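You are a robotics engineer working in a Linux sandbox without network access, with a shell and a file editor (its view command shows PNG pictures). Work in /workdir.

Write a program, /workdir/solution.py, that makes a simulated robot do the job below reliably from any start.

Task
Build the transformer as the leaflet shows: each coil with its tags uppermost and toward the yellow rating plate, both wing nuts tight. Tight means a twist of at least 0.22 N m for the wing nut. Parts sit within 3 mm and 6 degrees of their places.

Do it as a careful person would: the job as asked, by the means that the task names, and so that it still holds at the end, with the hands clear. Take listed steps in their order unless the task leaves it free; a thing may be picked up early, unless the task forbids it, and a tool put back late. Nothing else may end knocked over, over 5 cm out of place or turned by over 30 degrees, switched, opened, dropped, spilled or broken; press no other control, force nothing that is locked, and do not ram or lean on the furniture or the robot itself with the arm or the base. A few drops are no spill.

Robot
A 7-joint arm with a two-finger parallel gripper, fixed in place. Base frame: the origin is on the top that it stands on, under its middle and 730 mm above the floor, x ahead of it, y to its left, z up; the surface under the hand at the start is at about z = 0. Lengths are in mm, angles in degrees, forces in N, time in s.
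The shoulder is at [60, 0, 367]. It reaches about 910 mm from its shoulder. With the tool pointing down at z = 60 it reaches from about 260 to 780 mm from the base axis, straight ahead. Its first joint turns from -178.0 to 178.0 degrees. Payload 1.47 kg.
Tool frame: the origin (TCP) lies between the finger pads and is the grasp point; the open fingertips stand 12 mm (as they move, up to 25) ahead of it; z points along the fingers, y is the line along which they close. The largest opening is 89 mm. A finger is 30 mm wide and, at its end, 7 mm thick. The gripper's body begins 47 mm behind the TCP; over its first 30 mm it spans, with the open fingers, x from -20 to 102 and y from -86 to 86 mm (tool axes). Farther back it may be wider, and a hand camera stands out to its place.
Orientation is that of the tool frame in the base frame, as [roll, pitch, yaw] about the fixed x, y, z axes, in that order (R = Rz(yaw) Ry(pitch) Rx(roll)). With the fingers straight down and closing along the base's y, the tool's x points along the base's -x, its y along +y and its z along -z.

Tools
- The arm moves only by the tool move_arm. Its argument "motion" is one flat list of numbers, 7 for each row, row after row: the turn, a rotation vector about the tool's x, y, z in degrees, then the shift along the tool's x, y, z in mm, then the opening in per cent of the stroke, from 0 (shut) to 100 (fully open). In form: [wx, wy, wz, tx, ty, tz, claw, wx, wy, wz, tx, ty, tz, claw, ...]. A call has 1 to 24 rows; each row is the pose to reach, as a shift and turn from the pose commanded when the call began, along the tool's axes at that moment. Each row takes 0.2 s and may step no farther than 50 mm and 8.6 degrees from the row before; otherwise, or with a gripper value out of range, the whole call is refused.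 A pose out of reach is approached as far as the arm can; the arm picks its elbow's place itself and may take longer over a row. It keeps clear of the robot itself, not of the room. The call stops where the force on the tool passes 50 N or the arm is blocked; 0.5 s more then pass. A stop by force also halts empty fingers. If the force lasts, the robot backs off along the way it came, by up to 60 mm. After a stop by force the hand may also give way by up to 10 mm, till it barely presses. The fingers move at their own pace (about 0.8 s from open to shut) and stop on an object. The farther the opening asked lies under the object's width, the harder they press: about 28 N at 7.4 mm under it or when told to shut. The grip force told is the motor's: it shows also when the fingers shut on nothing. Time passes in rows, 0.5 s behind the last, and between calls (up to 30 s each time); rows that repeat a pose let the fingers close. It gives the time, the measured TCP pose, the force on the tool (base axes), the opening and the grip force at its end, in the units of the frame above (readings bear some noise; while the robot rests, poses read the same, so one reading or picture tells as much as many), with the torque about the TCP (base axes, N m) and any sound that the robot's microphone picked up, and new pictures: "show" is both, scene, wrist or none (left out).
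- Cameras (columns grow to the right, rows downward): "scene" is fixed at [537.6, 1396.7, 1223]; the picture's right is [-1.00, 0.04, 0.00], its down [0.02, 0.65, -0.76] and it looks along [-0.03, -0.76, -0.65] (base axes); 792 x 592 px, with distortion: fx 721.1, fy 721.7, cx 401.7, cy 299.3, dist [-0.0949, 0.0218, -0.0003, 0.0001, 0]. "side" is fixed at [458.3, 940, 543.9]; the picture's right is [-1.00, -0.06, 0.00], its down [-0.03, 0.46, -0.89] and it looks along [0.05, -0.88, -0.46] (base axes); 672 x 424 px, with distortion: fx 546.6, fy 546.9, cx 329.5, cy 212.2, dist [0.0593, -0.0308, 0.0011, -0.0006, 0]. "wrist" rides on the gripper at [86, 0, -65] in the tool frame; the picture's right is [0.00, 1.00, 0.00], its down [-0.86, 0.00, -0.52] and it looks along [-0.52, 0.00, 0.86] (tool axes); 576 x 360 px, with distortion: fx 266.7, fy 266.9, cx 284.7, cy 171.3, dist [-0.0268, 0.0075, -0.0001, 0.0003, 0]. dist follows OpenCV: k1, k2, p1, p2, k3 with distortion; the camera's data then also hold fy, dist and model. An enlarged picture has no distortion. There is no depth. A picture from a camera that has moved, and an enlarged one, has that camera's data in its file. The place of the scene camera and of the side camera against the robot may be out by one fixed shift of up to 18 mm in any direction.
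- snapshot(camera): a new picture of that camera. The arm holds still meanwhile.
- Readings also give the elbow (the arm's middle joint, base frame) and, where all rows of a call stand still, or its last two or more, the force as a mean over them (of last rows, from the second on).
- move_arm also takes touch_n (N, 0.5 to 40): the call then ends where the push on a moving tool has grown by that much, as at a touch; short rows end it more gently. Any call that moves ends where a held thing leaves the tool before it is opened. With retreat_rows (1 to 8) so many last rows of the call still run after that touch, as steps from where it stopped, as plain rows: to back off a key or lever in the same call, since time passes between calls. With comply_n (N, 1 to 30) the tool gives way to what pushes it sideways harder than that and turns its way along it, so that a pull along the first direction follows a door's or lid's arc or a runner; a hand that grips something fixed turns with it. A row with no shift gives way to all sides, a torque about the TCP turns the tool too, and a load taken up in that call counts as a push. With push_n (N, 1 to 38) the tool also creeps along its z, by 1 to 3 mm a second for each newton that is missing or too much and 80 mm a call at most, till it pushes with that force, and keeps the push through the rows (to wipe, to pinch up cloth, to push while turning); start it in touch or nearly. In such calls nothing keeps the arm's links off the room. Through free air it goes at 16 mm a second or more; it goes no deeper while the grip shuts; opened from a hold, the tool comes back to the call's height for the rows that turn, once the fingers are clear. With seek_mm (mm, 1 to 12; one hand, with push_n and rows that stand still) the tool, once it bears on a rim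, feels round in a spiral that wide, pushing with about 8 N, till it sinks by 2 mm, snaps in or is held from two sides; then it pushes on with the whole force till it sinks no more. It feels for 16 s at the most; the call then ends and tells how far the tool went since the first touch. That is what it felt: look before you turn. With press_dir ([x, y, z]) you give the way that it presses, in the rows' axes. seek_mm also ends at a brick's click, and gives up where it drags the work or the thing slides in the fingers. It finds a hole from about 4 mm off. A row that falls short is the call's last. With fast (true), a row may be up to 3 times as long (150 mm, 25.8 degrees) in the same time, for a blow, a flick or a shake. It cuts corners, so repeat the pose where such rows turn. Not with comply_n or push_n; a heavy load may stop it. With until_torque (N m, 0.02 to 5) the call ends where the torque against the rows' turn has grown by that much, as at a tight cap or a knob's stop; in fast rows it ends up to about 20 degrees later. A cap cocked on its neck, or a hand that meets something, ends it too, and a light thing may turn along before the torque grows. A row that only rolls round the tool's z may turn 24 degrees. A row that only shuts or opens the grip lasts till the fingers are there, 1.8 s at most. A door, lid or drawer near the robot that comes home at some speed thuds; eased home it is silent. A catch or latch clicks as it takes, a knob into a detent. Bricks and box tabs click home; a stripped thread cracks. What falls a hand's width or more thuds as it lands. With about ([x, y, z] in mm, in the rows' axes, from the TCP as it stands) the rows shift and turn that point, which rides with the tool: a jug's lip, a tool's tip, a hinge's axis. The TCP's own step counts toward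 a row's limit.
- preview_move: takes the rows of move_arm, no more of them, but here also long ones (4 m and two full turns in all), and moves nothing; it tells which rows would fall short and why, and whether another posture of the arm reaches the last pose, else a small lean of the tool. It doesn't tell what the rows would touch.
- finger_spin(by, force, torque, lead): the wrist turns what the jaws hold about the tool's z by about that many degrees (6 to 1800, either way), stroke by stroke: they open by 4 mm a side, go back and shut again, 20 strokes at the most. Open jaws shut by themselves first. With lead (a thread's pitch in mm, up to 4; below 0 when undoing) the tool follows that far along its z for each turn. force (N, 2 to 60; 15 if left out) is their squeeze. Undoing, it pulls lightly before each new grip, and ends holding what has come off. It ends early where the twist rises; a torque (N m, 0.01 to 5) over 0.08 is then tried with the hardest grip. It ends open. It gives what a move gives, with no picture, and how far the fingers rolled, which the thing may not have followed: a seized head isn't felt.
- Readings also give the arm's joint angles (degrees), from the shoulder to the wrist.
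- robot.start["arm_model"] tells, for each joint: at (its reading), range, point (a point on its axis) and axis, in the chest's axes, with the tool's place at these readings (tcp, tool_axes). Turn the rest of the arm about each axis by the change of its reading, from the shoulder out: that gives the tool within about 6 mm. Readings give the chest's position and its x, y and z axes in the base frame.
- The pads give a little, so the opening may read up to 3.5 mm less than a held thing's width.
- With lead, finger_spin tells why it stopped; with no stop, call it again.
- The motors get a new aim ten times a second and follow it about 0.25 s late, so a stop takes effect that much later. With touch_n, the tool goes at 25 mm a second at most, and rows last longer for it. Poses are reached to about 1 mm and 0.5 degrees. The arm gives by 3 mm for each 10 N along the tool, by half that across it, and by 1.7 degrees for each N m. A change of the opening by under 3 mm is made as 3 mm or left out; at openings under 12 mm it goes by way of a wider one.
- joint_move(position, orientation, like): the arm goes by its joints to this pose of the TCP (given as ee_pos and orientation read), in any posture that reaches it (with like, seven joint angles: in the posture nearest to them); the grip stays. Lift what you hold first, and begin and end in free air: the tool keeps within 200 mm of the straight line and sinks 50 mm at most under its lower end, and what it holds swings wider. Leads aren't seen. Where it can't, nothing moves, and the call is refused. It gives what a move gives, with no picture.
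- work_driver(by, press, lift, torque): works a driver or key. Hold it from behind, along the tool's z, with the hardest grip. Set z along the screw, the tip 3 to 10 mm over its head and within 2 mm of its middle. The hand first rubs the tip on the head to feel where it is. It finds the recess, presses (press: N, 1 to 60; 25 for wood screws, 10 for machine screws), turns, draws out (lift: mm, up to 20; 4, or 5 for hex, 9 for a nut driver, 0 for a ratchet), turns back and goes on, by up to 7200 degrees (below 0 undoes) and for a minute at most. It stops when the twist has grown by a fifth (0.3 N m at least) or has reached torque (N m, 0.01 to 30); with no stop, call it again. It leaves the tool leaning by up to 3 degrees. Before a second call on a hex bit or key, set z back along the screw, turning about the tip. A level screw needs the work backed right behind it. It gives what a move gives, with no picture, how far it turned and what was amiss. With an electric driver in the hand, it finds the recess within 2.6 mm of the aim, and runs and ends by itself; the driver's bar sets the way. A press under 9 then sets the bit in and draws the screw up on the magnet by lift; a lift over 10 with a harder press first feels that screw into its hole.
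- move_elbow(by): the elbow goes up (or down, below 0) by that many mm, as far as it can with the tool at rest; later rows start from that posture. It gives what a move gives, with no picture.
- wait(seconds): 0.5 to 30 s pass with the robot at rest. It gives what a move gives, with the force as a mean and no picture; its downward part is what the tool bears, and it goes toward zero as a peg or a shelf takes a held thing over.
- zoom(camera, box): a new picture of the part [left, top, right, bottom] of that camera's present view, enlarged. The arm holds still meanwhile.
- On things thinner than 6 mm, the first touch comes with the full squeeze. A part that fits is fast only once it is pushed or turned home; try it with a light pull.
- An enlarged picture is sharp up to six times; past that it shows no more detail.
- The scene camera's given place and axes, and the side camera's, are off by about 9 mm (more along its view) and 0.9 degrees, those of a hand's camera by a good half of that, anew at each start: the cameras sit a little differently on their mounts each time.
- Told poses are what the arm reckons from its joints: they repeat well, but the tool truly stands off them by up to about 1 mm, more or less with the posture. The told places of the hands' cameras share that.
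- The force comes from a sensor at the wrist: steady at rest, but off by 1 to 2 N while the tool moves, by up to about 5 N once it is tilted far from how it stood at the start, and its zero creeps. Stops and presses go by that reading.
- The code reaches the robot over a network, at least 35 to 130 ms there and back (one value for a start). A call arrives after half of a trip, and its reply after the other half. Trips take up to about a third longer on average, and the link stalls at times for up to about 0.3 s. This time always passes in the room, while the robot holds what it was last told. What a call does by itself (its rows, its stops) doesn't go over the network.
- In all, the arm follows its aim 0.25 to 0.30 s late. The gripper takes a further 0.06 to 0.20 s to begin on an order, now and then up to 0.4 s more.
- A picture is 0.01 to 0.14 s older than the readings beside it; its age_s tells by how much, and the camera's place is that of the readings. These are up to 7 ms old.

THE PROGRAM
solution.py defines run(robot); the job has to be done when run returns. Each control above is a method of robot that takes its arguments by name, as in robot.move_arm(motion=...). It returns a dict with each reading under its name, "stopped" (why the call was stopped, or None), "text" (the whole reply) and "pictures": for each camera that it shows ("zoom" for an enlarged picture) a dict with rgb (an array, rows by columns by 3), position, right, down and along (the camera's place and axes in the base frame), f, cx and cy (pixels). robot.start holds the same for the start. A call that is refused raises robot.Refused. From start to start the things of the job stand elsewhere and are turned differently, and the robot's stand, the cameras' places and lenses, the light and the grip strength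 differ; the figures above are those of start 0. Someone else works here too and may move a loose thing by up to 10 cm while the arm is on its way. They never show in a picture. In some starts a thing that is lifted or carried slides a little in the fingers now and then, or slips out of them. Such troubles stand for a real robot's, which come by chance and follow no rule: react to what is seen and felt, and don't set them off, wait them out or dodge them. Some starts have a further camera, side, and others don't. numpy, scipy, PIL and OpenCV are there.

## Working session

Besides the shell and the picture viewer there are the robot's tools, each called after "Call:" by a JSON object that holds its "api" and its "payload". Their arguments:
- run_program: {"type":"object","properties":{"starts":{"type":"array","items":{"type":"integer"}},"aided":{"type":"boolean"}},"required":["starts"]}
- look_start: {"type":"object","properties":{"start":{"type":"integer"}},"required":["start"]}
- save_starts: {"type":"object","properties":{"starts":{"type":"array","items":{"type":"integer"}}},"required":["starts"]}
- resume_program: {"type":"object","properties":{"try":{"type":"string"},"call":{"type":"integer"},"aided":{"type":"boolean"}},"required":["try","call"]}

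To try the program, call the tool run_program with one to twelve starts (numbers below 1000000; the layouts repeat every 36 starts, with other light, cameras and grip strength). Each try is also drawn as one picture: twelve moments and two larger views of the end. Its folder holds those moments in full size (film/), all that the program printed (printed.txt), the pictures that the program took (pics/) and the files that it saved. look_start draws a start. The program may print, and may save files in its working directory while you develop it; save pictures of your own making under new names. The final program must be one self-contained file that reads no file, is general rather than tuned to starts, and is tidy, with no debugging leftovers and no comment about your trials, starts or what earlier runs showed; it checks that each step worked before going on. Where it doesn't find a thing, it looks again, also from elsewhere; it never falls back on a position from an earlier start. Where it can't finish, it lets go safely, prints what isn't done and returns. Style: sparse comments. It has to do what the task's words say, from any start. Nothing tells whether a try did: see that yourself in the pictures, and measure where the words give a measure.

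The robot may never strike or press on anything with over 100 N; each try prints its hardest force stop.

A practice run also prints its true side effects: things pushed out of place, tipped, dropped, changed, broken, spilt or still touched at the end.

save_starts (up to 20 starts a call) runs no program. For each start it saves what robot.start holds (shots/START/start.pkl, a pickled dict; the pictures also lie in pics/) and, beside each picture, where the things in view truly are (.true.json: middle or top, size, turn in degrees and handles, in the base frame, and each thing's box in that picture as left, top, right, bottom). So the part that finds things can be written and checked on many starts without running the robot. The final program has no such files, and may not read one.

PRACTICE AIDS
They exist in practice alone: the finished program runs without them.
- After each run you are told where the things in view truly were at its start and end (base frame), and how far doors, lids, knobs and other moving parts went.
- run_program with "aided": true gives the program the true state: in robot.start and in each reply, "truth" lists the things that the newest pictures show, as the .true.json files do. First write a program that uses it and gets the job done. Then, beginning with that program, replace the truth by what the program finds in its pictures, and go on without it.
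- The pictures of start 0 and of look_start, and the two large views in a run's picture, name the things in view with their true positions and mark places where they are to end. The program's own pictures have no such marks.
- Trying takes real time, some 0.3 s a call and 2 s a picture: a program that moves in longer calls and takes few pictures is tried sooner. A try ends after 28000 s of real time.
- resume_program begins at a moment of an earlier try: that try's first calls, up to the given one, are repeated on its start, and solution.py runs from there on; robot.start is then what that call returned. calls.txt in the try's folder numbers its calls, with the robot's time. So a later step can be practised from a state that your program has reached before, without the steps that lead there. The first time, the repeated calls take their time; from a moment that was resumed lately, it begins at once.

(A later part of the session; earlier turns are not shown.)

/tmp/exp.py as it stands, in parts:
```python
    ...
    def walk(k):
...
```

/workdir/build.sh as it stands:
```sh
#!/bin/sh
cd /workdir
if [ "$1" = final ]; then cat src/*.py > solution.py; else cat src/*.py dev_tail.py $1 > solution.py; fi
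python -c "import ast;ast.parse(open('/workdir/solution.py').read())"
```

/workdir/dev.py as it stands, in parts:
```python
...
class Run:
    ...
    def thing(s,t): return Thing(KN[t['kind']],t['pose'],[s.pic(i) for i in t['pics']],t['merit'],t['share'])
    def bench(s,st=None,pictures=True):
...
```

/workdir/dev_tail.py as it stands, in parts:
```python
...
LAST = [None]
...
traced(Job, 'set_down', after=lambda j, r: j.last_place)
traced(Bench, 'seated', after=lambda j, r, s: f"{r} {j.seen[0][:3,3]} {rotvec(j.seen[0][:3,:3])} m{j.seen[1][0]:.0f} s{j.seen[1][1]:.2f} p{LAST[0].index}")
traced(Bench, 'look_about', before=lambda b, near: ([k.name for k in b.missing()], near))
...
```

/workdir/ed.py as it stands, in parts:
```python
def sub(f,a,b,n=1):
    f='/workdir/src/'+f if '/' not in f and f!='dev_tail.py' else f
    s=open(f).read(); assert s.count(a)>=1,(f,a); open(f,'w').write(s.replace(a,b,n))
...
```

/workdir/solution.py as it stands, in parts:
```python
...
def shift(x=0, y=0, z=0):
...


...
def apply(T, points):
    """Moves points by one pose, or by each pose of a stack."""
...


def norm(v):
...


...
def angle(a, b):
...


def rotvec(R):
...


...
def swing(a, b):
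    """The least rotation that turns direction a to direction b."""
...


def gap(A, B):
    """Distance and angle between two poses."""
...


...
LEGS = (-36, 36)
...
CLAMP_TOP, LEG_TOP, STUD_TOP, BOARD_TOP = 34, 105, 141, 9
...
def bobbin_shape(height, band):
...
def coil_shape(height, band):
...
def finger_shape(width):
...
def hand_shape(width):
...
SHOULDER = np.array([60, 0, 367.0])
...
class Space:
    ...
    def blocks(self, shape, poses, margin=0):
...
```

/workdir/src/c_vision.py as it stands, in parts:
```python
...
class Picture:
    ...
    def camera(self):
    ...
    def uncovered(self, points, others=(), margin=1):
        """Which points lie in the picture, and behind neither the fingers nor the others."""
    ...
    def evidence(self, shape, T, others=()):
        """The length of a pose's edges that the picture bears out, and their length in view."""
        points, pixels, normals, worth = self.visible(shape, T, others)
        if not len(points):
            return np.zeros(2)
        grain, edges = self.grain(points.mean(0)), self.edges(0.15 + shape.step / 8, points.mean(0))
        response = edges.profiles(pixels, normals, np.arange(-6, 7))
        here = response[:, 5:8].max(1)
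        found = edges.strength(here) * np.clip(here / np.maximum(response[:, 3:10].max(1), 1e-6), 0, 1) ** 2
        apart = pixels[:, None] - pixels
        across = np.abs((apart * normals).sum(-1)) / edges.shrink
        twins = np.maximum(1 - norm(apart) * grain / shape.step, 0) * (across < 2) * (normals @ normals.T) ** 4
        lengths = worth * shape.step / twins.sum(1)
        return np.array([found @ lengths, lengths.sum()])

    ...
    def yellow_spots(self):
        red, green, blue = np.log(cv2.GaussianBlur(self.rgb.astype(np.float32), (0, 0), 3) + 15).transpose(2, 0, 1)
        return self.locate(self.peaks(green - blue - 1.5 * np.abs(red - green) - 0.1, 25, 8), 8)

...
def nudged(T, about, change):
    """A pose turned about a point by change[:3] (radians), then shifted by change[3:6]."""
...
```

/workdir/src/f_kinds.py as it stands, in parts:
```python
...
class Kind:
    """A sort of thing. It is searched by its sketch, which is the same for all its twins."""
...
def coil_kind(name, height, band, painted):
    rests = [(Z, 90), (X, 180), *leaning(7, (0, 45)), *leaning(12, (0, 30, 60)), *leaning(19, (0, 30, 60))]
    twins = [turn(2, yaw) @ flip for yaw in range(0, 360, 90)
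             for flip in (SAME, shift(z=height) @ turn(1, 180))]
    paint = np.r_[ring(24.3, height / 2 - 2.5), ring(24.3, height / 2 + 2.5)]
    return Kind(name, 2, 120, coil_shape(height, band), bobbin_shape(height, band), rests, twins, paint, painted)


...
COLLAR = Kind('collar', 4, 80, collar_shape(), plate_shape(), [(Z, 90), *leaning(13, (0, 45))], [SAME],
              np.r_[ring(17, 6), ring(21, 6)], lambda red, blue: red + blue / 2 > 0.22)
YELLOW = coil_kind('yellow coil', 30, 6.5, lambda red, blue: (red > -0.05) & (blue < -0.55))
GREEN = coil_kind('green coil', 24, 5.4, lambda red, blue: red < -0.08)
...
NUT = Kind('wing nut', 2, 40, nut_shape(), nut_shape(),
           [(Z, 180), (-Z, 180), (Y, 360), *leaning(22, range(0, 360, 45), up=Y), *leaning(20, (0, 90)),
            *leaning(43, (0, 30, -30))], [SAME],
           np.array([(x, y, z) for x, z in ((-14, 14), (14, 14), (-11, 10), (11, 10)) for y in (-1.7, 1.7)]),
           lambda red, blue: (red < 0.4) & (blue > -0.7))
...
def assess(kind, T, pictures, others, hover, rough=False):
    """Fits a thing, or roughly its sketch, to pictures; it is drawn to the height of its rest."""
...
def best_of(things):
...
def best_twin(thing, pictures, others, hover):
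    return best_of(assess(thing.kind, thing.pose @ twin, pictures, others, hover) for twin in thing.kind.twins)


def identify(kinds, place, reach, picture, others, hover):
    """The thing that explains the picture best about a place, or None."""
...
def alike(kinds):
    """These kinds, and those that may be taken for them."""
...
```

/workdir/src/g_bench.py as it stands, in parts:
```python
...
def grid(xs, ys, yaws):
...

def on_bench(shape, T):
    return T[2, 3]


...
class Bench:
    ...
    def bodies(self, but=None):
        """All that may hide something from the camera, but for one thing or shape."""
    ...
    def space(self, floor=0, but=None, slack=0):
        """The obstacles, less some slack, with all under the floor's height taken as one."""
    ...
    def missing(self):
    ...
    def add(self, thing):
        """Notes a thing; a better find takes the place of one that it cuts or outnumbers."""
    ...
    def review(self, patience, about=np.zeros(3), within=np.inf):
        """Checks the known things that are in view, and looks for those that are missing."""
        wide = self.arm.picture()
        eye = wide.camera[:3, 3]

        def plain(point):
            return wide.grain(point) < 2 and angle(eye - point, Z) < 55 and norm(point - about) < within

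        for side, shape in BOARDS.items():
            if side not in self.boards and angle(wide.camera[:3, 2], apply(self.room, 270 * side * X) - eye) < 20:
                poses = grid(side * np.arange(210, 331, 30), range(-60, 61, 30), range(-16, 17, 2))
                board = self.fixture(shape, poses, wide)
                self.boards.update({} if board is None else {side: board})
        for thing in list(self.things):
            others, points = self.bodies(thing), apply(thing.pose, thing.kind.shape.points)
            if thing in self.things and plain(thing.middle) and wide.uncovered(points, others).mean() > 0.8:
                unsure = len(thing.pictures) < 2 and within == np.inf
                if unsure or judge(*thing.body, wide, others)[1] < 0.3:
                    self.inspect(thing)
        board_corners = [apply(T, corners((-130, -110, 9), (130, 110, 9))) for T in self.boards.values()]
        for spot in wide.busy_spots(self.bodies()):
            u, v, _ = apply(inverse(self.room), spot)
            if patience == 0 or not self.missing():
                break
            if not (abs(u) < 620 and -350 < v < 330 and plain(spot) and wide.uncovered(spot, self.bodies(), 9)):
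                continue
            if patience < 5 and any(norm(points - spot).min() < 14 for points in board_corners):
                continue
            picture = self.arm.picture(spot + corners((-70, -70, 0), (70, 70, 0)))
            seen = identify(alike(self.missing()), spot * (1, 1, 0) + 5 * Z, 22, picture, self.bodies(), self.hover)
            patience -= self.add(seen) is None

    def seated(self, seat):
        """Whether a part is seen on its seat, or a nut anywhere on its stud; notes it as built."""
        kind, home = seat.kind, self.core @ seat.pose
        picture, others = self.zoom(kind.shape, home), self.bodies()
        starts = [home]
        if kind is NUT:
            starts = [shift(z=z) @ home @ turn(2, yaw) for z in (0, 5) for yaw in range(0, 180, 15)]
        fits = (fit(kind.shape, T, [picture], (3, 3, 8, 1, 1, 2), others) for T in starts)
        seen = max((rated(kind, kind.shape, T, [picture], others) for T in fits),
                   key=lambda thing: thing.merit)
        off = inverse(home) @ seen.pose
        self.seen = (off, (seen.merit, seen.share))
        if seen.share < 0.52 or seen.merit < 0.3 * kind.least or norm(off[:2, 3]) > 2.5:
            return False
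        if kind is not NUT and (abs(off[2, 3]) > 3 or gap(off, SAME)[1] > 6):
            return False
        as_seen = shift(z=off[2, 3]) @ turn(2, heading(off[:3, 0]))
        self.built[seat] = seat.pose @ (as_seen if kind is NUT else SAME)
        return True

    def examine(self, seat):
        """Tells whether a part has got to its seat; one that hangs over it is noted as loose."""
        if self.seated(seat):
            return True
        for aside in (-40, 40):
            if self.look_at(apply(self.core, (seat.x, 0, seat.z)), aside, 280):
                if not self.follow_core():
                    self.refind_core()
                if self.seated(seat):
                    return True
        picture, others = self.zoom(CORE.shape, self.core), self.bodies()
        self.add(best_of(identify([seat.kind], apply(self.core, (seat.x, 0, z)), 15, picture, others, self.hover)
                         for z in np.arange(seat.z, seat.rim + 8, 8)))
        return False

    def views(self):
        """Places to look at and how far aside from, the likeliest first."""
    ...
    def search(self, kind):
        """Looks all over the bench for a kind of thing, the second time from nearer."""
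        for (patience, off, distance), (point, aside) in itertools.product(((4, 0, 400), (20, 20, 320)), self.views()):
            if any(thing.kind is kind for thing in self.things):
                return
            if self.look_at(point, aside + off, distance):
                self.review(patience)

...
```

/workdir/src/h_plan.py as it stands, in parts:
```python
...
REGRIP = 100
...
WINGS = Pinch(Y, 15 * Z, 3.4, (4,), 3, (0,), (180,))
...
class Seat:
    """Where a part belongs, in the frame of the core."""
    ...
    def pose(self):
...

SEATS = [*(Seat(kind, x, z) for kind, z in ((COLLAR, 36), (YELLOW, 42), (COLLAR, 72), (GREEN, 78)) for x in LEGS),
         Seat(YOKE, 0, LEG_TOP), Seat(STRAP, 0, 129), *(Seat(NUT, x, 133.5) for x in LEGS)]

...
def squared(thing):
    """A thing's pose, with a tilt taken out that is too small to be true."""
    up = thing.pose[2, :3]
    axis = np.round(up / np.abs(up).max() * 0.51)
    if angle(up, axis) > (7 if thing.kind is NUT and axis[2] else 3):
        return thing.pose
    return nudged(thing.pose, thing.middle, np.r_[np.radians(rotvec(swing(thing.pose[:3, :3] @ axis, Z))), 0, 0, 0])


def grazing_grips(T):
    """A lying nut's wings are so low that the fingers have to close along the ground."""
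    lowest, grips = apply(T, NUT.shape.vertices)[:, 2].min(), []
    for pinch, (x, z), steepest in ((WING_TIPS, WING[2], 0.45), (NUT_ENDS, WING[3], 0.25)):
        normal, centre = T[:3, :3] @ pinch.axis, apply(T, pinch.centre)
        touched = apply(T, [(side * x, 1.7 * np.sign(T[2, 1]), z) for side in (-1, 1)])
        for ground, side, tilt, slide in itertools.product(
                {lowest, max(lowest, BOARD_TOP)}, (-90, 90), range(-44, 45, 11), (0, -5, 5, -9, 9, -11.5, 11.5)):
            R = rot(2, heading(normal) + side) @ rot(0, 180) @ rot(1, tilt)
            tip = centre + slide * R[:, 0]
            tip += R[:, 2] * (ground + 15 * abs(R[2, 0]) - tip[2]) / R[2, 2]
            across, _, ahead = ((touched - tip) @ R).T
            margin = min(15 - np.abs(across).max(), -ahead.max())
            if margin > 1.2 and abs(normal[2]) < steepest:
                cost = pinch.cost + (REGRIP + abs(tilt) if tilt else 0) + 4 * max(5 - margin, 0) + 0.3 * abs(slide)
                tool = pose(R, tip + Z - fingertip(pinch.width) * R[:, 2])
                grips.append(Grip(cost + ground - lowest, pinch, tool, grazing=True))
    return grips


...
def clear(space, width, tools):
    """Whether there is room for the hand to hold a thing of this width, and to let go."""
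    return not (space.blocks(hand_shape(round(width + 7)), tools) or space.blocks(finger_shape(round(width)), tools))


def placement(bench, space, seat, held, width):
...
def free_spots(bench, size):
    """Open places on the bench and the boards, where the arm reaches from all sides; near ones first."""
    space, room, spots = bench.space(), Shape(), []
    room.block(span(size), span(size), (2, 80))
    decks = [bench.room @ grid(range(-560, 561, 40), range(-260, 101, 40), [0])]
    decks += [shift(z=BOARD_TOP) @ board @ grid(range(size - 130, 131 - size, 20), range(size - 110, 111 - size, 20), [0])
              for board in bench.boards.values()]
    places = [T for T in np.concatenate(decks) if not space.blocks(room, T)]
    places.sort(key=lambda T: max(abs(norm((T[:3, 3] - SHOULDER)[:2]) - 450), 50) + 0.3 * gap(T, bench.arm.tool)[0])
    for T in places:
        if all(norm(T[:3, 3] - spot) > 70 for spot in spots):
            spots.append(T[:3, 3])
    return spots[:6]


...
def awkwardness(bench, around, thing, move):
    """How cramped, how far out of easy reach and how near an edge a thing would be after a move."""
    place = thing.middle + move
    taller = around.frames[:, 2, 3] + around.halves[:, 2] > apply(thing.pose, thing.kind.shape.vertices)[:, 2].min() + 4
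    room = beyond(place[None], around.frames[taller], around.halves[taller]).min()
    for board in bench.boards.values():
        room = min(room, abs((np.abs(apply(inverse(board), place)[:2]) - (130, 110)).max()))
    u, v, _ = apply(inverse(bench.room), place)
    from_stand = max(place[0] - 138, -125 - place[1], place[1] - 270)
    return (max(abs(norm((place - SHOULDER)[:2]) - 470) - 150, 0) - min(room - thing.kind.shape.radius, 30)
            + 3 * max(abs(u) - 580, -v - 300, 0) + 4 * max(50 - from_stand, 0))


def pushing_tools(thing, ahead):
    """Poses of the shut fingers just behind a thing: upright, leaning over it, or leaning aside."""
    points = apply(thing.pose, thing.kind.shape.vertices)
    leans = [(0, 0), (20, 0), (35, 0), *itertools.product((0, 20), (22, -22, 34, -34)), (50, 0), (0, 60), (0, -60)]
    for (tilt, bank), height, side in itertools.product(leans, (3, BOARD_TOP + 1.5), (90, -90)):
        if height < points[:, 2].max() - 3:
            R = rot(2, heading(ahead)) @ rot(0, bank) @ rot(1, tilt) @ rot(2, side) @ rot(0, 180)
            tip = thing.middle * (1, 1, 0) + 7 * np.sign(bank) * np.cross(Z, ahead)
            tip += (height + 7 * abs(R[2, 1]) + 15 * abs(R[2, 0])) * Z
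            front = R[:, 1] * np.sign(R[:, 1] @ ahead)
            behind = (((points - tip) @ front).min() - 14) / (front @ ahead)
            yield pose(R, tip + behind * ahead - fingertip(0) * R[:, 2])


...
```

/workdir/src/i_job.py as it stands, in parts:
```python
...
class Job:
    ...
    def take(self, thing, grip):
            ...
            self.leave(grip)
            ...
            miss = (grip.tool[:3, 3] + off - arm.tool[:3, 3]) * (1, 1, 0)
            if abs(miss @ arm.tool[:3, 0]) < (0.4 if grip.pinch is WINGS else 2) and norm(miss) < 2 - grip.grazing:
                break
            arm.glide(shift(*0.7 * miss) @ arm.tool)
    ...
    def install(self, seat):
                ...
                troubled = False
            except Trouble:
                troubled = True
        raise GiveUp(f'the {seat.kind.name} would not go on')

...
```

```bash
cd /workdir && cp -r src src_bak_ctx8 && cat ed.py && cat > /tmp/tidy.py <<'EOF'
import sys; sys.path.insert(0,'/workdir')
from ed import *
sub('c_vision.py', """        twins = np.maximum(1 - norm(apart) * grain / shape.step, 0) * (across < 2) * (normals @ normals.T) ** 4
""", """        close = np.maximum(1 - norm(apart) * grain / shape.step, 0)
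        twins = close * (across < 2) * (normals @ normals.T) ** 4
""")
sub('c_vision.py', """        red, green, blue = np.log(cv2.GaussianBlur(self.rgb.astype(np.float32), (0, 0), 3) + 15).transpose(2, 0, 1)
""", """        smooth = cv2.GaussianBlur(self.rgb.astype(np.float32), (0, 0), 3)
        red, green, blue = np.log(smooth + 15).transpose(2, 0, 1)
""")
sub('f_kinds.py', """    return Kind(name, 2, 120, coil_shape(height, band), bobbin_shape(height, band), rests, twins, paint, painted)
""", """    shape, sketch = coil_shape(height, band), bobbin_shape(height, band)
    return Kind(name, 2, 120, shape, sketch, rests, twins, paint, painted)
""")
sub('f_kinds.py', """    return best_of(assess(thing.kind, thing.pose @ twin, pictures, others, hover) for twin in thing.kind.twins)
""", """    return best_of(assess(thing.kind, thing.pose @ twin, pictures, others, hover)
                   for twin in thing.kind.twins)
""")
sub('g_bench.py', """            if side not in self.boards and angle(wide.camera[:3, 2], apply(self.room, 270 * side * X) - eye) < 20:
""", """            faced = angle(wide.camera[:3, 2], apply(self.room, 270 * side * X) - eye) < 20
            if faced and side not in self.boards:
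""")
sub('g_bench.py', """            if not (abs(u) < 620 and -350 < v < 330 and plain(spot) and wide.uncovered(spot, self.bodies(), 9)):
""", """            within_bench = abs(u) < 620 and -350 < v < 330
            if not (within_bench and plain(spot) and wide.uncovered(spot, self.bodies(), 9)):
""")
sub('g_bench.py', """            seen = identify(alike(self.missing()), spot * (1, 1, 0) + 5 * Z, 22, picture, self.bodies(), self.hover)
""", """            place = spot * (1, 1, 0) + 5 * Z
            seen = identify(alike(self.missing()), place, 22, picture, self.bodies(), self.hover)
""")
sub('g_bench.py', """        self.add(best_of(identify([seat.kind], apply(self.core, (seat.x, 0, z)), 15, picture, others, self.hover)
                         for z in np.arange(seat.z, seat.rim + 8, 8)))
""", """        places = [apply(self.core, (seat.x, 0, z)) for z in np.arange(seat.z, seat.rim + 8, 8)]
        self.add(best_of(identify([seat.kind], place, 15, picture, others, self.hover) for place in places))
""")
sub('g_bench.py', """        for (patience, off, distance), (point, aside) in itertools.product(((4, 0, 400), (20, 20, 320)), self.views()):
""", """        rounds = (4, 0, 400), (20, 20, 320)
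        for (patience, off, distance), (point, aside) in itertools.product(rounds, self.views()):
""")
sub('g_bench.py', """        self.seen = (off, (seen.merit, seen.share))
""", "")
sub('h_plan.py', """SEATS = [*(Seat(kind, x, z) for kind, z in ((COLLAR, 36), (YELLOW, 42), (COLLAR, 72), (GREEN, 78)) for x in LEGS),
""", """LAYERS = (COLLAR, 36), (YELLOW, 42), (COLLAR, 72), (GREEN, 78)
SEATS = [*(Seat(kind, x, z) for kind, z in LAYERS for x in LEGS),
""")
sub('h_plan.py', """    return nudged(thing.pose, thing.middle, np.r_[np.radians(rotvec(swing(thing.pose[:3, :3] @ axis, Z))), 0, 0, 0])
""", """    tilt = rotvec(swing(thing.pose[:3, :3] @ axis, Z))
    return nudged(thing.pose, thing.middle, np.r_[np.radians(tilt), 0, 0, 0])
""")
sub('h_plan.py', """    lowest, grips = apply(T, NUT.shape.vertices)[:, 2].min(), []
""", """    lowest, grips = apply(T, NUT.shape.vertices)[:, 2].min(), []
    grounds, slides = {lowest, max(lowest, BOARD_TOP)}, (0, -5, 5, -9, 9, -11.5, 11.5)
""")
sub('h_plan.py', """        for ground, side, tilt, slide in itertools.product(
                {lowest, max(lowest, BOARD_TOP)}, (-90, 90), range(-44, 45, 11), (0, -5, 5, -9, 9, -11.5, 11.5)):
""", """        for ground, side, tilt, slide in itertools.product(grounds, (-90, 90), range(-44, 45, 11), slides):
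""")
sub('h_plan.py', """                cost = pinch.cost + (REGRIP + abs(tilt) if tilt else 0) + 4 * max(5 - margin, 0) + 0.3 * abs(slide)
""", """                cost = (pinch.cost + (REGRIP + abs(tilt) if tilt else 0)
                        + 4 * max(5 - margin, 0) + 0.3 * abs(slide))
""")
sub('h_plan.py', """    return not (space.blocks(hand_shape(round(width + 7)), tools) or space.blocks(finger_shape(round(width)), tools))
""", """    return not (space.blocks(hand_shape(round(width + 7)), tools)
                or space.blocks(finger_shape(round(width)), tools))
""")
sub('h_plan.py', """    decks += [shift(z=BOARD_TOP) @ board @ grid(range(size - 130, 131 - size, 20), range(size - 110, 111 - size, 20), [0])
              for board in bench.boards.values()]
""", """    on_board = grid(range(size - 130, 131 - size, 20), range(size - 110, 111 - size, 20), [0])
    decks += [shift(z=BOARD_TOP) @ board @ on_board for board in bench.boards.values()]
""")
sub('h_plan.py', """    places.sort(key=lambda T: max(abs(norm((T[:3, 3] - SHOULDER)[:2]) - 450), 50) + 0.3 * gap(T, bench.arm.tool)[0])
""", """    places.sort(key=lambda T: max(abs(norm((T[:3, 3] - SHOULDER)[:2]) - 450), 50)
                + 0.3 * gap(T, bench.arm.tool)[0])
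""")
sub('h_plan.py', """    taller = around.frames[:, 2, 3] + around.halves[:, 2] > apply(thing.pose, thing.kind.shape.vertices)[:, 2].min() + 4
""", """    lowest = apply(thing.pose, thing.kind.shape.vertices)[:, 2].min()
    taller = around.frames[:, 2, 3] + around.halves[:, 2] > lowest + 4
""")
sub('h_plan.py', """    leans = [(0, 0), (20, 0), (35, 0), *itertools.product((0, 20), (22, -22, 34, -34)), (50, 0), (0, 60), (0, -60)]
""", """    leans = [(0, 0), (20, 0), (35, 0), *itertools.product((0, 20), (22, -22, 34, -34)),
             (50, 0), (0, 60), (0, -60)]
""")
sub('i_job.py', """            if abs(miss @ arm.tool[:3, 0]) < (0.4 if grip.pinch is WINGS else 2) and norm(miss) < 2 - grip.grazing:
""", """            along = abs(miss @ arm.tool[:3, 0])
            if along < (0.4 if grip.pinch is WINGS else 2) and norm(miss) < (1 if grip.grazing else 2):
""")
EOF
python /tmp/tidy.py && cat src/*.py | awk 'length > 110 {print NR": "length": "$0}'; diff -r src_bak_ctx8 src | wc -l
cat > /tmp/unused.py <<'EOF'
import ast, re, collections
src = open('/workdir/solution.py').read()
t = ast.parse(src)
loads = collections.Counter()
for n in ast.walk(t):
    if isinstance(n, ast.Name) and isinstance(n.ctx, ast.Load): loads[n.id] += 1
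    if isinstance(n, ast.Attribute) and isinstance(n.ctx, ast.Load): loads[n.attr] += 1
for n in ast.walk(t):
    if isinstance(n, (ast.FunctionDef, ast.ClassDef)) and not loads[n.name] and not n.name.startswith('__'): print('unused def', n.name)
    if isinstance(n, ast.Attribute) and isinstance(n.ctx, ast.Store) and not loads[n.attr]: print('unused attr', n.attr, n.lineno)
    if isinstance(n, (ast.Import, ast.ImportFrom)):
        for a in n.names:
            if not loads[a.asname or a.name]: print('unused import', a.name)
for n in t.body:
    if isinstance(n, ast.Assign):
        for m in ast.walk(n):
            if isinstance(m, ast.Name) and isinstance(m.ctx, ast.Store) and not loads[m.id]: print('unused global', m.id)
for f in ast.walk(t):
    if isinstance(f, ast.FunctionDef):
        l = {m.id for m in ast.walk(f) if isinstance(m, ast.Name) and isinstance(m.ctx, ast.Load)}
        for m in ast.walk(f):
            if isinstance(m, ast.Name) and isinstance(m.ctx, ast.Store) and m.id not in l and m.id != '_': print('unused local', f.name, m.id)
        for a in f.args.args:
            if a.arg not in l and a.arg != 'self': print('unused arg', f.name, a.arg)
import builtins
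defined = {n.id for n in ast.walk(t) if isinstance(n, ast.Name) and isinstance(n.ctx, ast.Store)} | {n.name for n in ast.walk(t) if isinstance(n,(ast.FunctionDef,ast.ClassDef))} | {a.arg for n in ast.walk(t) if isinstance(n, ast.arguments) for a in n.args+n.kwonlyargs+[x for x in (n.vararg,n.kwarg) if x]} | {a.asname or a.name for n in ast.walk(t) if isinstance(n,(ast.Import,ast.ImportFrom)) for a in n.names} | {n.name for n in ast.walk(t) if isinstance(n, ast.ExceptHandler)} | set(dir(builtins))
print('undefined', {n.id for n in ast.walk(t) if isinstance(n, ast.Name) and n.id not in defined})
EOF
./build.sh final && python /tmp/unused.py; grep -n '#' solution.py; grep -n 'open(\|print(\|truth' solution.py
```

```text
def sub(f,a,b,n=1):
    f='/workdir/src/'+f if '/' not in f and f!='dev_tail.py' else f
    s=open(f).read(); assert s.count(a)>=1,(f,a); open(f,'w').write(s.replace(a,b,n))
def between(f,a,b,new):
    f='/workdir/src/'+f if '/' not in f and f!='dev_tail.py' else f
    s=open(f).read(); i=s.index(a); j=s.index(b,i+1) if b else len(s); open(f,'w').write(s[:i]+new+s[j:])
106
unused def run
unused arg on_bench shape
undefined set()
29:# ---------------------------------------------------------------- geometry
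130:# ---------------------------------------------------------------- shapes
403:# ---------------------------------------------------------------- vision
681:# ---------------------------------------------------------------- kinematics
815:# ---------------------------------------------------------------- the arm
980:# ---------------------------------------------------------------- the things
1153:# ---------------------------------------------------------------- the bench
1479:# ---------------------------------------------------------------- planning
1839:# ---------------------------------------------------------------- the job
2290:        print(f'Not finished: {reason}.', f'Not put on: {", ".join(left)}.' if left else '')
```

```bash
cd /workdir && cat > /tmp/tidy2.py <<'EOF'
import sys; sys.path.insert(0,'/workdir')
from ed import *
sub('i_job.py', """            except Trouble:
                troubled = True
""", """            except Trouble as trouble:
                print(f'Trying the {seat.kind.name} again: {trouble}.')
                troubled = True
""")
sub('g_bench.py', "def on_bench(shape, T):", "def on_bench(_, T):")
sub('dev_tail.py', """f"{r} {j.seen[0][:3,3]} {rotvec(j.seen[0][:3,:3])} m{j.seen[1][0]:.0f} s{j.seen[1][1]:.2f} p{LAST[0].index}")""", """f"{r} p{LAST[0].index}")""")
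EOF
python /tmp/tidy2.py && ./build.sh final && python /tmp/unused.py && python -c "import solution; print(len(solution.SEATS))" && md5sum solution.py && cp solution.py /tmp/final_v1.py
```

```text
unused def run
unused arg on_bench _
undefined set()
12
92bb037737976ffb0eb53d0117126ae3  solution.py
```

Call:
{"api": "run_program", "payload": {"starts": [144,149,152,157,161,166,172,179]}}

```text
start 144: the program ran to its end; ended at 854 s after 532 calls; force stops 0; side effects: none; picture: runs/030_start144/film.png
truly, at the start (base frame, mm): fibre collar middle [534.0, 195.0, 19.0], turned -135.0 degrees; fibre collar middle [590.0, 251.0, 19.0], turned -135.0 degrees; yellow coil middle [685.0, 393.0, 19.0], turned -172.0 degrees; green coil middle [617.0, 178.0, 21.0], turned -144.0 degrees; fibre collar middle [277.0, -23.0, 19.0], turned -133.0 degrees; fibre collar middle [222.0, -81.0, 19.0], turned -133.0 degrees; yellow coil middle [377.0, -113.0, 24.0], turned -167.0 degrees; green coil middle [295.0, -150.0, 21.0], turned -133.0 degrees; laminated yoke middle [735.0, 151.0, 16.0], turned 48.0 degrees; clamp strap middle [222.0, -205.0, 20.0], turned -43.0 degrees; wing nut middle [787.0, 295.0, 8.0], turned 141.0 degrees; wing nut middle [193.0, -265.0, 11.0], turned -160.0 degrees; transformer leaflet middle [565.0, -187.0, 133.0], turned -132.0 degrees; transformer core middle [445.0, 50.0, 70.0], turned -135.0 degrees; yoke board middle [252.0, -116.0, 10.0], turned -133.0 degrees
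truly, at the end (base frame, mm): fibre collar middle [420.0, 24.0, 39.0], turned -135.0 degrees; fibre collar middle [470.0, 75.0, 39.0], turned -45.0 degrees; yellow coil middle [416.0, 28.0, 57.0], turned -135.0 degrees; green coil middle [416.0, 28.0, 90.0], turned -135.0 degrees; fibre collar middle [471.0, 75.0, 75.0], turned 135.0 degrees; fibre collar middle [420.0, 24.0, 75.0], turned -135.0 degrees; yellow coil middle [467.0, 79.0, 57.0], turned -134.0 degrees; green coil middle [467.0, 79.0, 90.0], turned -135.0 degrees; laminated yoke middle [445.0, 50.0, 117.0], turned 45.0 degrees; clamp strap middle [445.0, 50.0, 131.0], turned 45.0 degrees; wing nut middle [420.0, 24.0, 144.0], turned -87.0 degrees; wing nut middle [471.0, 75.0, 144.0], turned -88.0 degrees; transformer core middle [445.0, 50.0, 70.0], turned -135.0 degrees; transformer leaflet middle [565.0, -187.0, 133.0], turned -132.0 degrees; yoke board middle [252.0, -116.0, 10.0], turned -133.0 degrees; coil board middle [626.0, 223.0, 10.0], turned -135.0 degrees

start 149: the program ran to its end; ended at 943 s after 590 calls; force stops 0; side effects: none; picture: runs/030_start149/film.png
truly, at the start (base frame, mm): fibre collar middle [392.0, 53.0, 19.0], turned -135.0 degrees; fibre collar middle [449.0, 110.0, 19.0], turned -135.0 degrees; yellow coil middle [360.0, 130.0, 22.0], turned 55.0 degrees; green coil middle [547.0, 136.0, 21.0], turned 33.0 degrees; fibre collar middle [152.0, -186.0, 19.0], turned -131.0 degrees; fibre collar middle [100.0, -246.0, 19.0], turned -131.0 degrees; yellow coil middle [227.0, -252.0, 24.0], turned -131.0 degrees; green coil middle [210.0, -356.0, 21.0], turned 89.0 degrees; laminated yoke middle [597.0, 212.0, 17.0], turned 0.0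 degrees; clamp strap middle [104.0, -370.0, 20.0], turned -41.0 degrees; wing nut middle [541.0, 23.0, 16.0], turned 114.0 degrees; wing nut middle [105.0, -437.0, 8.0], turned 112.0 degrees; transformer leaflet middle [547.0, -235.0, 133.0], turned -129.0 degrees; transformer core middle [304.0, -92.0, 70.0], turned -135.0 degrees; coil board middle [484.0, 81.0, 10.0], turned -135.0 degrees
truly, at the end (base frame, mm): fibre collar middle [279.0, -117.0, 39.0], turned 45.0 degrees; fibre collar middle [329.0, -66.0, 39.0], turned -45.0 degrees; yellow coil middle [274.0, -113.0, 57.0], turned -136.0 degrees; green coil middle [274.0, -113.0, 90.0], turned -135.0 degrees; fibre collar middle [278.0, -117.0, 75.0], turned 45.0 degrees; fibre collar middle [330.0, -66.0, 75.0], turned 135.0 degrees; yellow coil middle [326.0, -62.0, 57.0], turned -135.0 degrees; green coil middle [325.0, -62.0, 90.0], turned -135.0 degrees; laminated yoke middle [305.0, -92.0, 117.0], turned 45.0 degrees; clamp strap middle [304.0, -91.0, 131.0], turned 45.0 degrees; wing nut middle [329.0, -66.0, 144.0], turned 72.0 degrees; wing nut middle [278.0, -117.0, 144.0], turned -117.0 degrees; transformer core middle [304.0, -92.0, 70.0], turned -135.0 degrees; yoke board middle [130.0, -280.0, 10.0], turned -131.0 degrees; transformer leaflet middle [547.0, -235.0, 133.0], turned -129.0 degrees; coil board middle [484.0, 81.0, 10.0], turned -135.0 degrees
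Trying the yoke again: something is in the way of the fingers.

start 152: the program ran to its end; ended at 993 s after 644 calls; force stops 0; side effects: none; picture: runs/030_start152/film.png
truly, at the start (base frame, mm): fibre collar middle [463.0, 195.0, 19.0], turned -135.0 degrees; fibre collar middle [520.0, 251.0, 19.0], turned -135.0 degrees; yellow coil middle [672.0, 154.0, 20.0], turned -53.0 degrees; green coil middle [646.0, 239.0, 21.0], turned -133.0 degrees; fibre collar middle [230.0, -39.0, 19.0], turned -135.0 degrees; fibre collar middle [173.0, -95.0, 19.0], turned -135.0 degrees; yellow coil middle [300.0, -109.0, 24.0], turned -135.0 degrees; green coil middle [278.0, -197.0, 21.0], turned -56.0 degrees; laminated yoke middle [729.0, 297.0, 12.0], turned 136.0 degrees; clamp strap middle [170.0, -219.0, 20.0], turned -45.0 degrees; wing nut middle [441.0, 253.0, 17.0], turned 169.0 degrees; wing nut middle [137.0, -285.0, 8.0], turned -51.0 degrees; transformer leaflet middle [498.0, -239.0, 133.0], turned -134.0 degrees; transformer core middle [375.0, 50.0, 70.0], turned -135.0 degrees; yoke board middle [202.0, -131.0, 10.0], turned -135.0 degrees
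truly, at the end (base frame, mm): fibre collar middle [349.0, 24.0, 39.0], turned -134.0 degrees; fibre collar middle [401.0, 75.0, 39.0], turned -46.0 degrees; yellow coil middle [345.0, 28.0, 57.0], turned -135.0 degrees; green coil middle [646.0, 239.0, 21.0], turned -133.0 degrees; fibre collar middle [400.0, 75.0, 75.0], turned -44.0 degrees; fibre collar middle [173.0, -95.0, 19.0], turned -135.0 degrees; yellow coil middle [396.0, 79.0, 57.0], turned -136.0 degrees; green coil middle [278.0, -197.0, 21.0], turned -56.0 degrees; laminated yoke middle [729.0, 297.0, 12.0], turned 136.0 degrees; clamp strap middle [170.0, -219.0, 20.0], turned -45.0 degrees; wing nut middle [443.0, 253.0, 16.0], turned 169.0 degrees; wing nut middle [137.0, -285.0, 8.0], turned -51.0 degrees; yoke board middle [202.0, -131.0, 10.0], turned -135.0 degrees; transformer core middle [375.0, 50.0, 70.0], turned -135.0 degrees; transformer leaflet middle [498.0, -239.0, 133.0], turned -134.0 degrees
Trying the collar again: the part looks different each time.
Trying the collar again: the part looks different each time.
Trying the collar again: the part looks different each time.
Trying the collar again: the part looks different each time.
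Trying the collar again: the part looks different each time.
Trying the collar again: the part looks different each time.
Trying the collar again: the part looks different each time.
Trying the collar again: the part looks different each time.
Trying the collar again: the part looks different each time.
Trying the collar again: the part looks different each time.
Trying the collar again: the part looks different each time.
Trying the collar again: the part looks different each time.
Trying the collar again: the part looks different each time.
Trying the collar again: the part looks different each time.
Trying the collar again: the part looks different each time.
Trying the collar again: the part looks different each time.
Trying the collar again: the part looks different each time.
Trying the collar again: the part looks different each time.
Not finished: the collar would not go on. Not put on: collar, green coil, green coil, yoke, strap, wing nut, wing nut.

start 157: the program ran to its end; ended at 975 s after 618 calls; force stops 0; side effects: none; picture: runs/030_start157/film.png
truly, at the start (base frame, mm): fibre collar middle [534.0, 194.0, 19.0], turned -135.0 degrees; fibre collar middle [590.0, 251.0, 19.0], turned -135.0 degrees; yellow coil middle [591.0, 149.0, 24.0], turned -133.0 degrees; green coil middle [733.0, 157.0, 19.0], turned 179.0 degrees; fibre collar middle [268.0, -75.0, 19.0], turned -132.0 degrees; fibre collar middle [215.0, -135.0, 19.0], turned -132.0 degrees; yellow coil middle [318.0, -118.0, 24.0], turned 142.0 degrees; green coil middle [289.0, -201.0, 21.0], turned -132.0 degrees; laminated yoke middle [818.0, 258.0, 12.0], turned 126.0 degrees; clamp strap middle [218.0, -259.0, 20.0], turned -42.0 degrees; wing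 nut middle [672.0, 274.0, 17.0], turned -10.0 degrees; wing nut middle [386.0, -183.0, 8.0], turned -102.0 degrees; transformer leaflet middle [645.0, -142.0, 133.0], turned -134.0 degrees; transformer core middle [445.0, 49.0, 70.0], turned -135.0 degrees; yoke board middle [245.0, -169.0, 10.0], turned -132.0 degrees
truly, at the end (base frame, mm): fibre collar middle [471.0, 75.0, 39.0], turned -45.0 degrees; fibre collar middle [420.0, 24.0, 39.0], turned -135.0 degrees; yellow coil middle [467.0, 79.0, 57.0], turned -135.0 degrees; green coil middle [416.0, 28.0, 90.0], turned -135.0 degrees; fibre collar middle [471.0, 75.0, 75.0], turned -45.0 degrees; fibre collar middle [420.0, 24.0, 75.0], turned -135.0 degrees; yellow coil middle [416.0, 28.0, 57.0], turned -135.0 degrees; green coil middle [467.0, 79.0, 90.0], turned -135.0 degrees; laminated yoke middle [446.0, 50.0, 117.0], turned -135.0 degrees; clamp strap middle [446.0, 50.0, 131.0], turned 45.0 degrees; wing nut middle [471.0, 75.0, 144.0], turned 94.0 degrees; wing nut middle [420.0, 24.0, 144.0], turned -86.0 degrees; transformer core middle [445.0, 50.0, 70.0], turned -135.0 degrees; transformer leaflet middle [645.0, -142.0, 133.0], turned -134.0 degrees; yoke board middle [245.0, -169.0, 10.0], turned -132.0 degrees; coil board middle [625.0, 222.0, 10.0], turned -135.0 degrees

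start 161: the program ran to its end; ended at 1043 s after 629 calls; force stops 0; side effects: none; picture: runs/030_start161/film.png
truly, at the start (base frame, mm): fibre collar middle [240.0, 415.0, 19.0], turned -90.0 degrees; fibre collar middle [240.0, 495.0, 19.0], turned -90.0 degrees; yellow coil middle [279.0, 587.0, 24.0], turned 88.0 degrees; green coil middle [182.0, 628.0, 20.0], turned 73.0 degrees; fibre collar middle [214.0, 86.0, 19.0], turned -89.0 degrees; fibre collar middle [216.0, 6.0, 19.0], turned -89.0 degrees; yellow coil middle [343.0, 83.0, 24.0], turned -54.0 degrees; green coil middle [374.0, -9.0, 21.0], turned 84.0 degrees; laminated yoke middle [296.0, 680.0, 12.0], turned 35.0 degrees; clamp strap middle [303.0, -82.0, 20.0], turned 1.0 degrees; wing nut middle [163.0, 526.0, 7.0], turned -96.0 degrees; wing nut middle [297.0, -142.0, 7.0], turned 16.0 degrees; transformer core middle [280.0, 250.0, 70.0], turned -90.0 degrees; coil board middle [285.0, 500.0, 10.0], turned -90.0 degrees; transformer leaflet middle [540.0, 343.0, 133.0], turned -95.0 degrees
truly, at the end (base frame, mm): fibre collar middle [280.0, 214.0, 39.0], turned -90.0 degrees; fibre collar middle [280.0, 286.0, 39.0], turned 0.0 degrees; yellow coil middle [274.0, 214.0, 57.0], turned -90.0 degrees; green coil middle [274.0, 214.0, 90.0], turned -90.0 degrees; fibre collar middle [280.0, 286.0, 75.0], turned 0.0 degrees; fibre collar middle [280.0, 214.0, 75.0], turned -1.0 degrees; yellow coil middle [274.0, 286.0, 57.0], turned -91.0 degrees; green coil middle [274.0, 286.0, 90.0], turned -90.0 degrees; laminated yoke middle [280.0, 251.0, 117.0], turned -90.0 degrees; clamp strap middle [280.0, 250.0, 131.0], turned 90.0 degrees; wing nut middle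 [280.0, 286.0, 144.0], turned 146.0 degrees; wing nut middle [280.0, 214.0, 144.0], turned -69.0 degrees; transformer core middle [280.0, 250.0, 70.0], turned -90.0 degrees; yoke board middle [261.0, 2.0, 10.0], turned -89.0 degrees; transformer leaflet middle [540.0, 343.0, 133.0], turned -95.0 degrees; coil board middle [285.0, 500.0, 10.0], turned -90.0 degrees
Trying the collar again: no way to the part.
Trying the green coil again: the part is not where it was.

start 166: the program ran to its end; ended at 901 s after 569 calls; force stops 0; side effects: none; picture: runs/030_start166/film.png
truly, at the start (base frame, mm): fibre collar middle [534.0, 195.0, 19.0], turned -135.0 degrees; fibre collar middle [590.0, 251.0, 19.0], turned -135.0 degrees; yellow coil middle [766.0, 176.0, 20.0], turned 105.0 degrees; green coil middle [781.0, 321.0, 12.0], turned 139.0 degrees; fibre collar middle [301.0, -39.0, 19.0], turned -135.0 degrees; fibre collar middle [244.0, -95.0, 19.0], turned -135.0 degrees; yellow coil middle [371.0, -109.0, 24.0], turned -135.0 degrees; green coil middle [314.0, -166.0, 21.0], turned -135.0 degrees; laminated yoke middle [668.0, 429.0, 12.0], turned -45.0 degrees; clamp strap middle [240.0, -219.0, 20.0], turned -45.0 degrees; wing nut middle [554.0, 329.0, 8.0], turned 61.0 degrees; wing nut middle [196.0, -292.0, 8.0], turned -105.0 degrees; coil board middle [626.0, 223.0, 10.0], turned -135.0 degrees; transformer core middle [445.0, 50.0, 70.0], turned -135.0 degrees
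truly, at the end (base frame, mm): fibre collar middle [420.0, 25.0, 39.0], turned -135.0 degrees; fibre collar middle [471.0, 75.0, 39.0], turned -45.0 degrees; yellow coil middle [416.0, 28.0, 57.0], turned -135.0 degrees; green coil middle [416.0, 29.0, 90.0], turned -135.0 degrees; fibre collar middle [471.0, 76.0, 75.0], turned -44.0 degrees; fibre collar middle [420.0, 24.0, 75.0], turned -45.0 degrees; yellow coil middle [467.0, 79.0, 57.0], turned -135.0 degrees; green coil middle [466.0, 79.0, 90.0], turned -135.0 degrees; laminated yoke middle [446.0, 50.0, 117.0], turned 45.0 degrees; clamp strap middle [446.0, 50.0, 131.0], turned 45.0 degrees; wing nut middle [420.0, 24.0, 144.0], turned 93.0 degrees; wing nut middle [471.0, 75.0, 144.0], turned 96.0 degrees; transformer core middle [445.0, 50.0, 70.0], turned -135.0 degrees; yoke board middle [272.0, -131.0, 10.0], turned -135.0 degrees; transformer leaflet middle [615.0, -189.0, 133.0], turned -137.0 degrees; coil board middle [626.0, 223.0, 10.0], turned -135.0 degrees
Trying the collar again: the part is not seen on its seat.

start 172: the program ran to its end; ended at 853 s after 536 calls; force stops 0; side effects: none; picture: runs/030_start172/film.png
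truly, at the start (base frame, mm): fibre collar middle [240.0, 15.0, 19.0], turned -90.0 degrees; fibre collar middle [240.0, 95.0, 19.0], turned -90.0 degrees; yellow coil middle [340.0, 15.0, 24.0], turned -90.0 degrees; green coil middle [265.0, 240.0, 19.0], turned 34.0 degrees; fibre collar middle [240.0, -315.0, 19.0], turned -90.0 degrees; fibre collar middle [240.0, -395.0, 19.0], turned -90.0 degrees; yellow coil middle [339.0, -315.0, 24.0], turned -90.0 degrees; green coil middle [339.0, -395.0, 21.0], turned -90.0 degrees; laminated yoke middle [378.0, 273.0, 17.0], turned 100.0 degrees; clamp strap middle [325.0, -485.0, 20.0], turned 0.0 degrees; wing nut middle [171.0, 154.0, 10.0], turned 98.0 degrees; wing nut middle [296.0, -572.0, 8.0], turned -81.0 degrees; coil board middle [285.0, 100.0, 10.0], turned -90.0 degrees; transformer leaflet middle [546.0, -233.0, 133.0], turned -89.0 degrees; transformer core middle [280.0, -150.0, 70.0], turned -90.0 degrees
truly, at the end (base frame, mm): fibre collar middle [280.0, -114.0, 75.0], turned 0.0 degrees; fibre collar middle [280.0, -186.0, 75.0], turned -180.0 degrees; yellow coil middle [274.0, -114.0, 57.0], turned -91.0 degrees; green coil middle [275.0, -186.0, 90.0], turned -89.0 degrees; fibre collar middle [280.0, -186.0, 39.0], turned -90.0 degrees; fibre collar middle [280.0, -114.0, 39.0], turned 180.0 degrees; yellow coil middle [275.0, -186.0, 57.0], turned -88.0 degrees; green coil middle [274.0, -114.0, 90.0], turned -90.0 degrees; laminated yoke middle [280.0, -150.0, 117.0], turned 91.0 degrees; clamp strap middle [280.0, -150.0, 131.0], turned -90.0 degrees; wing nut middle [280.0, -186.0, 144.0], turned -146.0 degrees; wing nut middle [280.0, -114.0, 144.0], turned 46.0 degrees; transformer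 core middle [280.0, -150.0, 70.0], turned -90.0 degrees; transformer leaflet middle [546.0, -233.0, 133.0], turned -89.0 degrees; yoke board middle [285.0, -400.0, 10.0], turned -90.0 degrees; coil board middle [285.0, 100.0, 10.0], turned -90.0 degrees

start 179: the program ran to its end; ended at 1008 s after 604 calls; force stops 0; side effects: none; picture: runs/030_start179/film.png
truly, at the start (base frame, mm): fibre collar middle [515.0, -240.0, 19.0], turned 180.0 degrees; fibre collar middle [595.0, -240.0, 19.0], turned 180.0 degrees; yellow coil middle [515.0, -340.0, 24.0], turned 180.0 degrees; green coil middle [751.0, -194.0, 18.0], turned -109.0 degrees; fibre collar middle [183.0, -233.0, 19.0], turned 177.0 degrees; fibre collar middle [103.0, -229.0, 19.0], turned 177.0 degrees; yellow coil middle [174.0, -381.0, 24.0], turned 31.0 degrees; green coil middle [97.0, -328.0, 21.0], turned 177.0 degrees; laminated yoke middle [760.0, -376.0, 18.0], turned 168.0 degrees; clamp strap middle [8.0, -308.0, 20.0], turned -93.0 degrees; wing nut middle [746.0, -302.0, 8.0], turned 147.0 degrees; wing nut middle [-46.0, -386.0, 7.0], turned 63.0 degrees; transformer core middle [350.0, -280.0, 70.0], turned 180.0 degrees; transformer leaflet middle [411.0, -539.0, 133.0], turned 180.0 degrees; yoke board middle [96.0, -273.0, 10.0], turned 177.0 degrees
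truly, at the end (base frame, mm): fibre collar middle [386.0, -280.0, 75.0], turned -90.0 degrees; fibre collar middle [386.0, -280.0, 39.0], turned -90.0 degrees; yellow coil middle [386.0, -275.0, 57.0], turned 180.0 degrees; green coil middle [314.0, -274.0, 90.0], turned -180.0 degrees; fibre collar middle [314.0, -280.0, 39.0], turned 180.0 degrees; fibre collar middle [314.0, -280.0, 75.0], turned 180.0 degrees; yellow coil middle [313.0, -274.0, 57.0], turned 180.0 degrees; green coil middle [386.0, -275.0, 90.0], turned 180.0 degrees; laminated yoke middle [350.0, -279.0, 117.0], turned 0.0 degrees; clamp strap middle [350.0, -280.0, 131.0], turned -180.0 degrees; wing nut middle [314.0, -280.0, 144.0], turned -157.0 degrees; wing nut middle [386.0, -280.0, 144.0], turned -128.0 degrees; transformer core middle [350.0, -280.0, 70.0], turned 180.0 degrees; transformer leaflet middle [411.0, -539.0, 133.0], turned 180.0 degrees; yoke board middle [96.0, -273.0, 10.0], turned 177.0 degrees; coil board middle [600.0, -285.0, 10.0], turned 180.0 degrees
```

```bash
cd /workdir; ls runs/030_start152; wc -l runs/030_start152/calls.txt; sed -n 225,275p runs/030_start152/calls.txt | cut -c1-230
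```

```text
calls.txt
film
film.png
pics
printed.txt
solution.py
644 runs/030_start152/calls.txt
225 326.3 s move_arm
226 329.8 s joint_move
227 332.1 s joint_move
228 333.2 s joint_move
229 333.3 s zoom
230 333.8 s zoom
231 336.7 s joint_move
232 339.1 s joint_move
233 341.4 s joint_move
234 342.8 s move_arm
235 342.8 s zoom
236 343.2 s zoom
237 345.3 s move_arm
238 348.6 s joint_move
239 351.0 s joint_move
240 352.1 s joint_move
241 352.2 s zoom
242 352.6 s zoom
243 354.9 s move_arm
244 357.0 s move_arm
245 359.2 s joint_move
246 361.5 s joint_move
247 363.8 s joint_move
248 363.9 s zoom
249 364.3 s zoom
250 366.3 s move_arm
251 369.7 s joint_move
252 372.1 s joint_move
253 373.2 s joint_move
254 373.2 s zoom
255 373.8 s zoom
256 376.7 s joint_move
257 379.1 s joint_move
258 381.4 s joint_move
259 382.6 s move_arm
260 382.6 s zoom
261 383.1 s zoom
262 385.1 s move_arm
263 388.6 s joint_move
264 391.0 s joint_move
265 392.1 s joint_move
266 392.2 s zoom
267 392.7 s zoom
268 394.9 s move_arm
269 397.0 s move_arm
270 399.2 s joint_move
271 401.6 s joint_move
272 403.9 s joint_move
273 403.9 s zoom
274 404.3 s zoom
275 406.7 s move_arm
```

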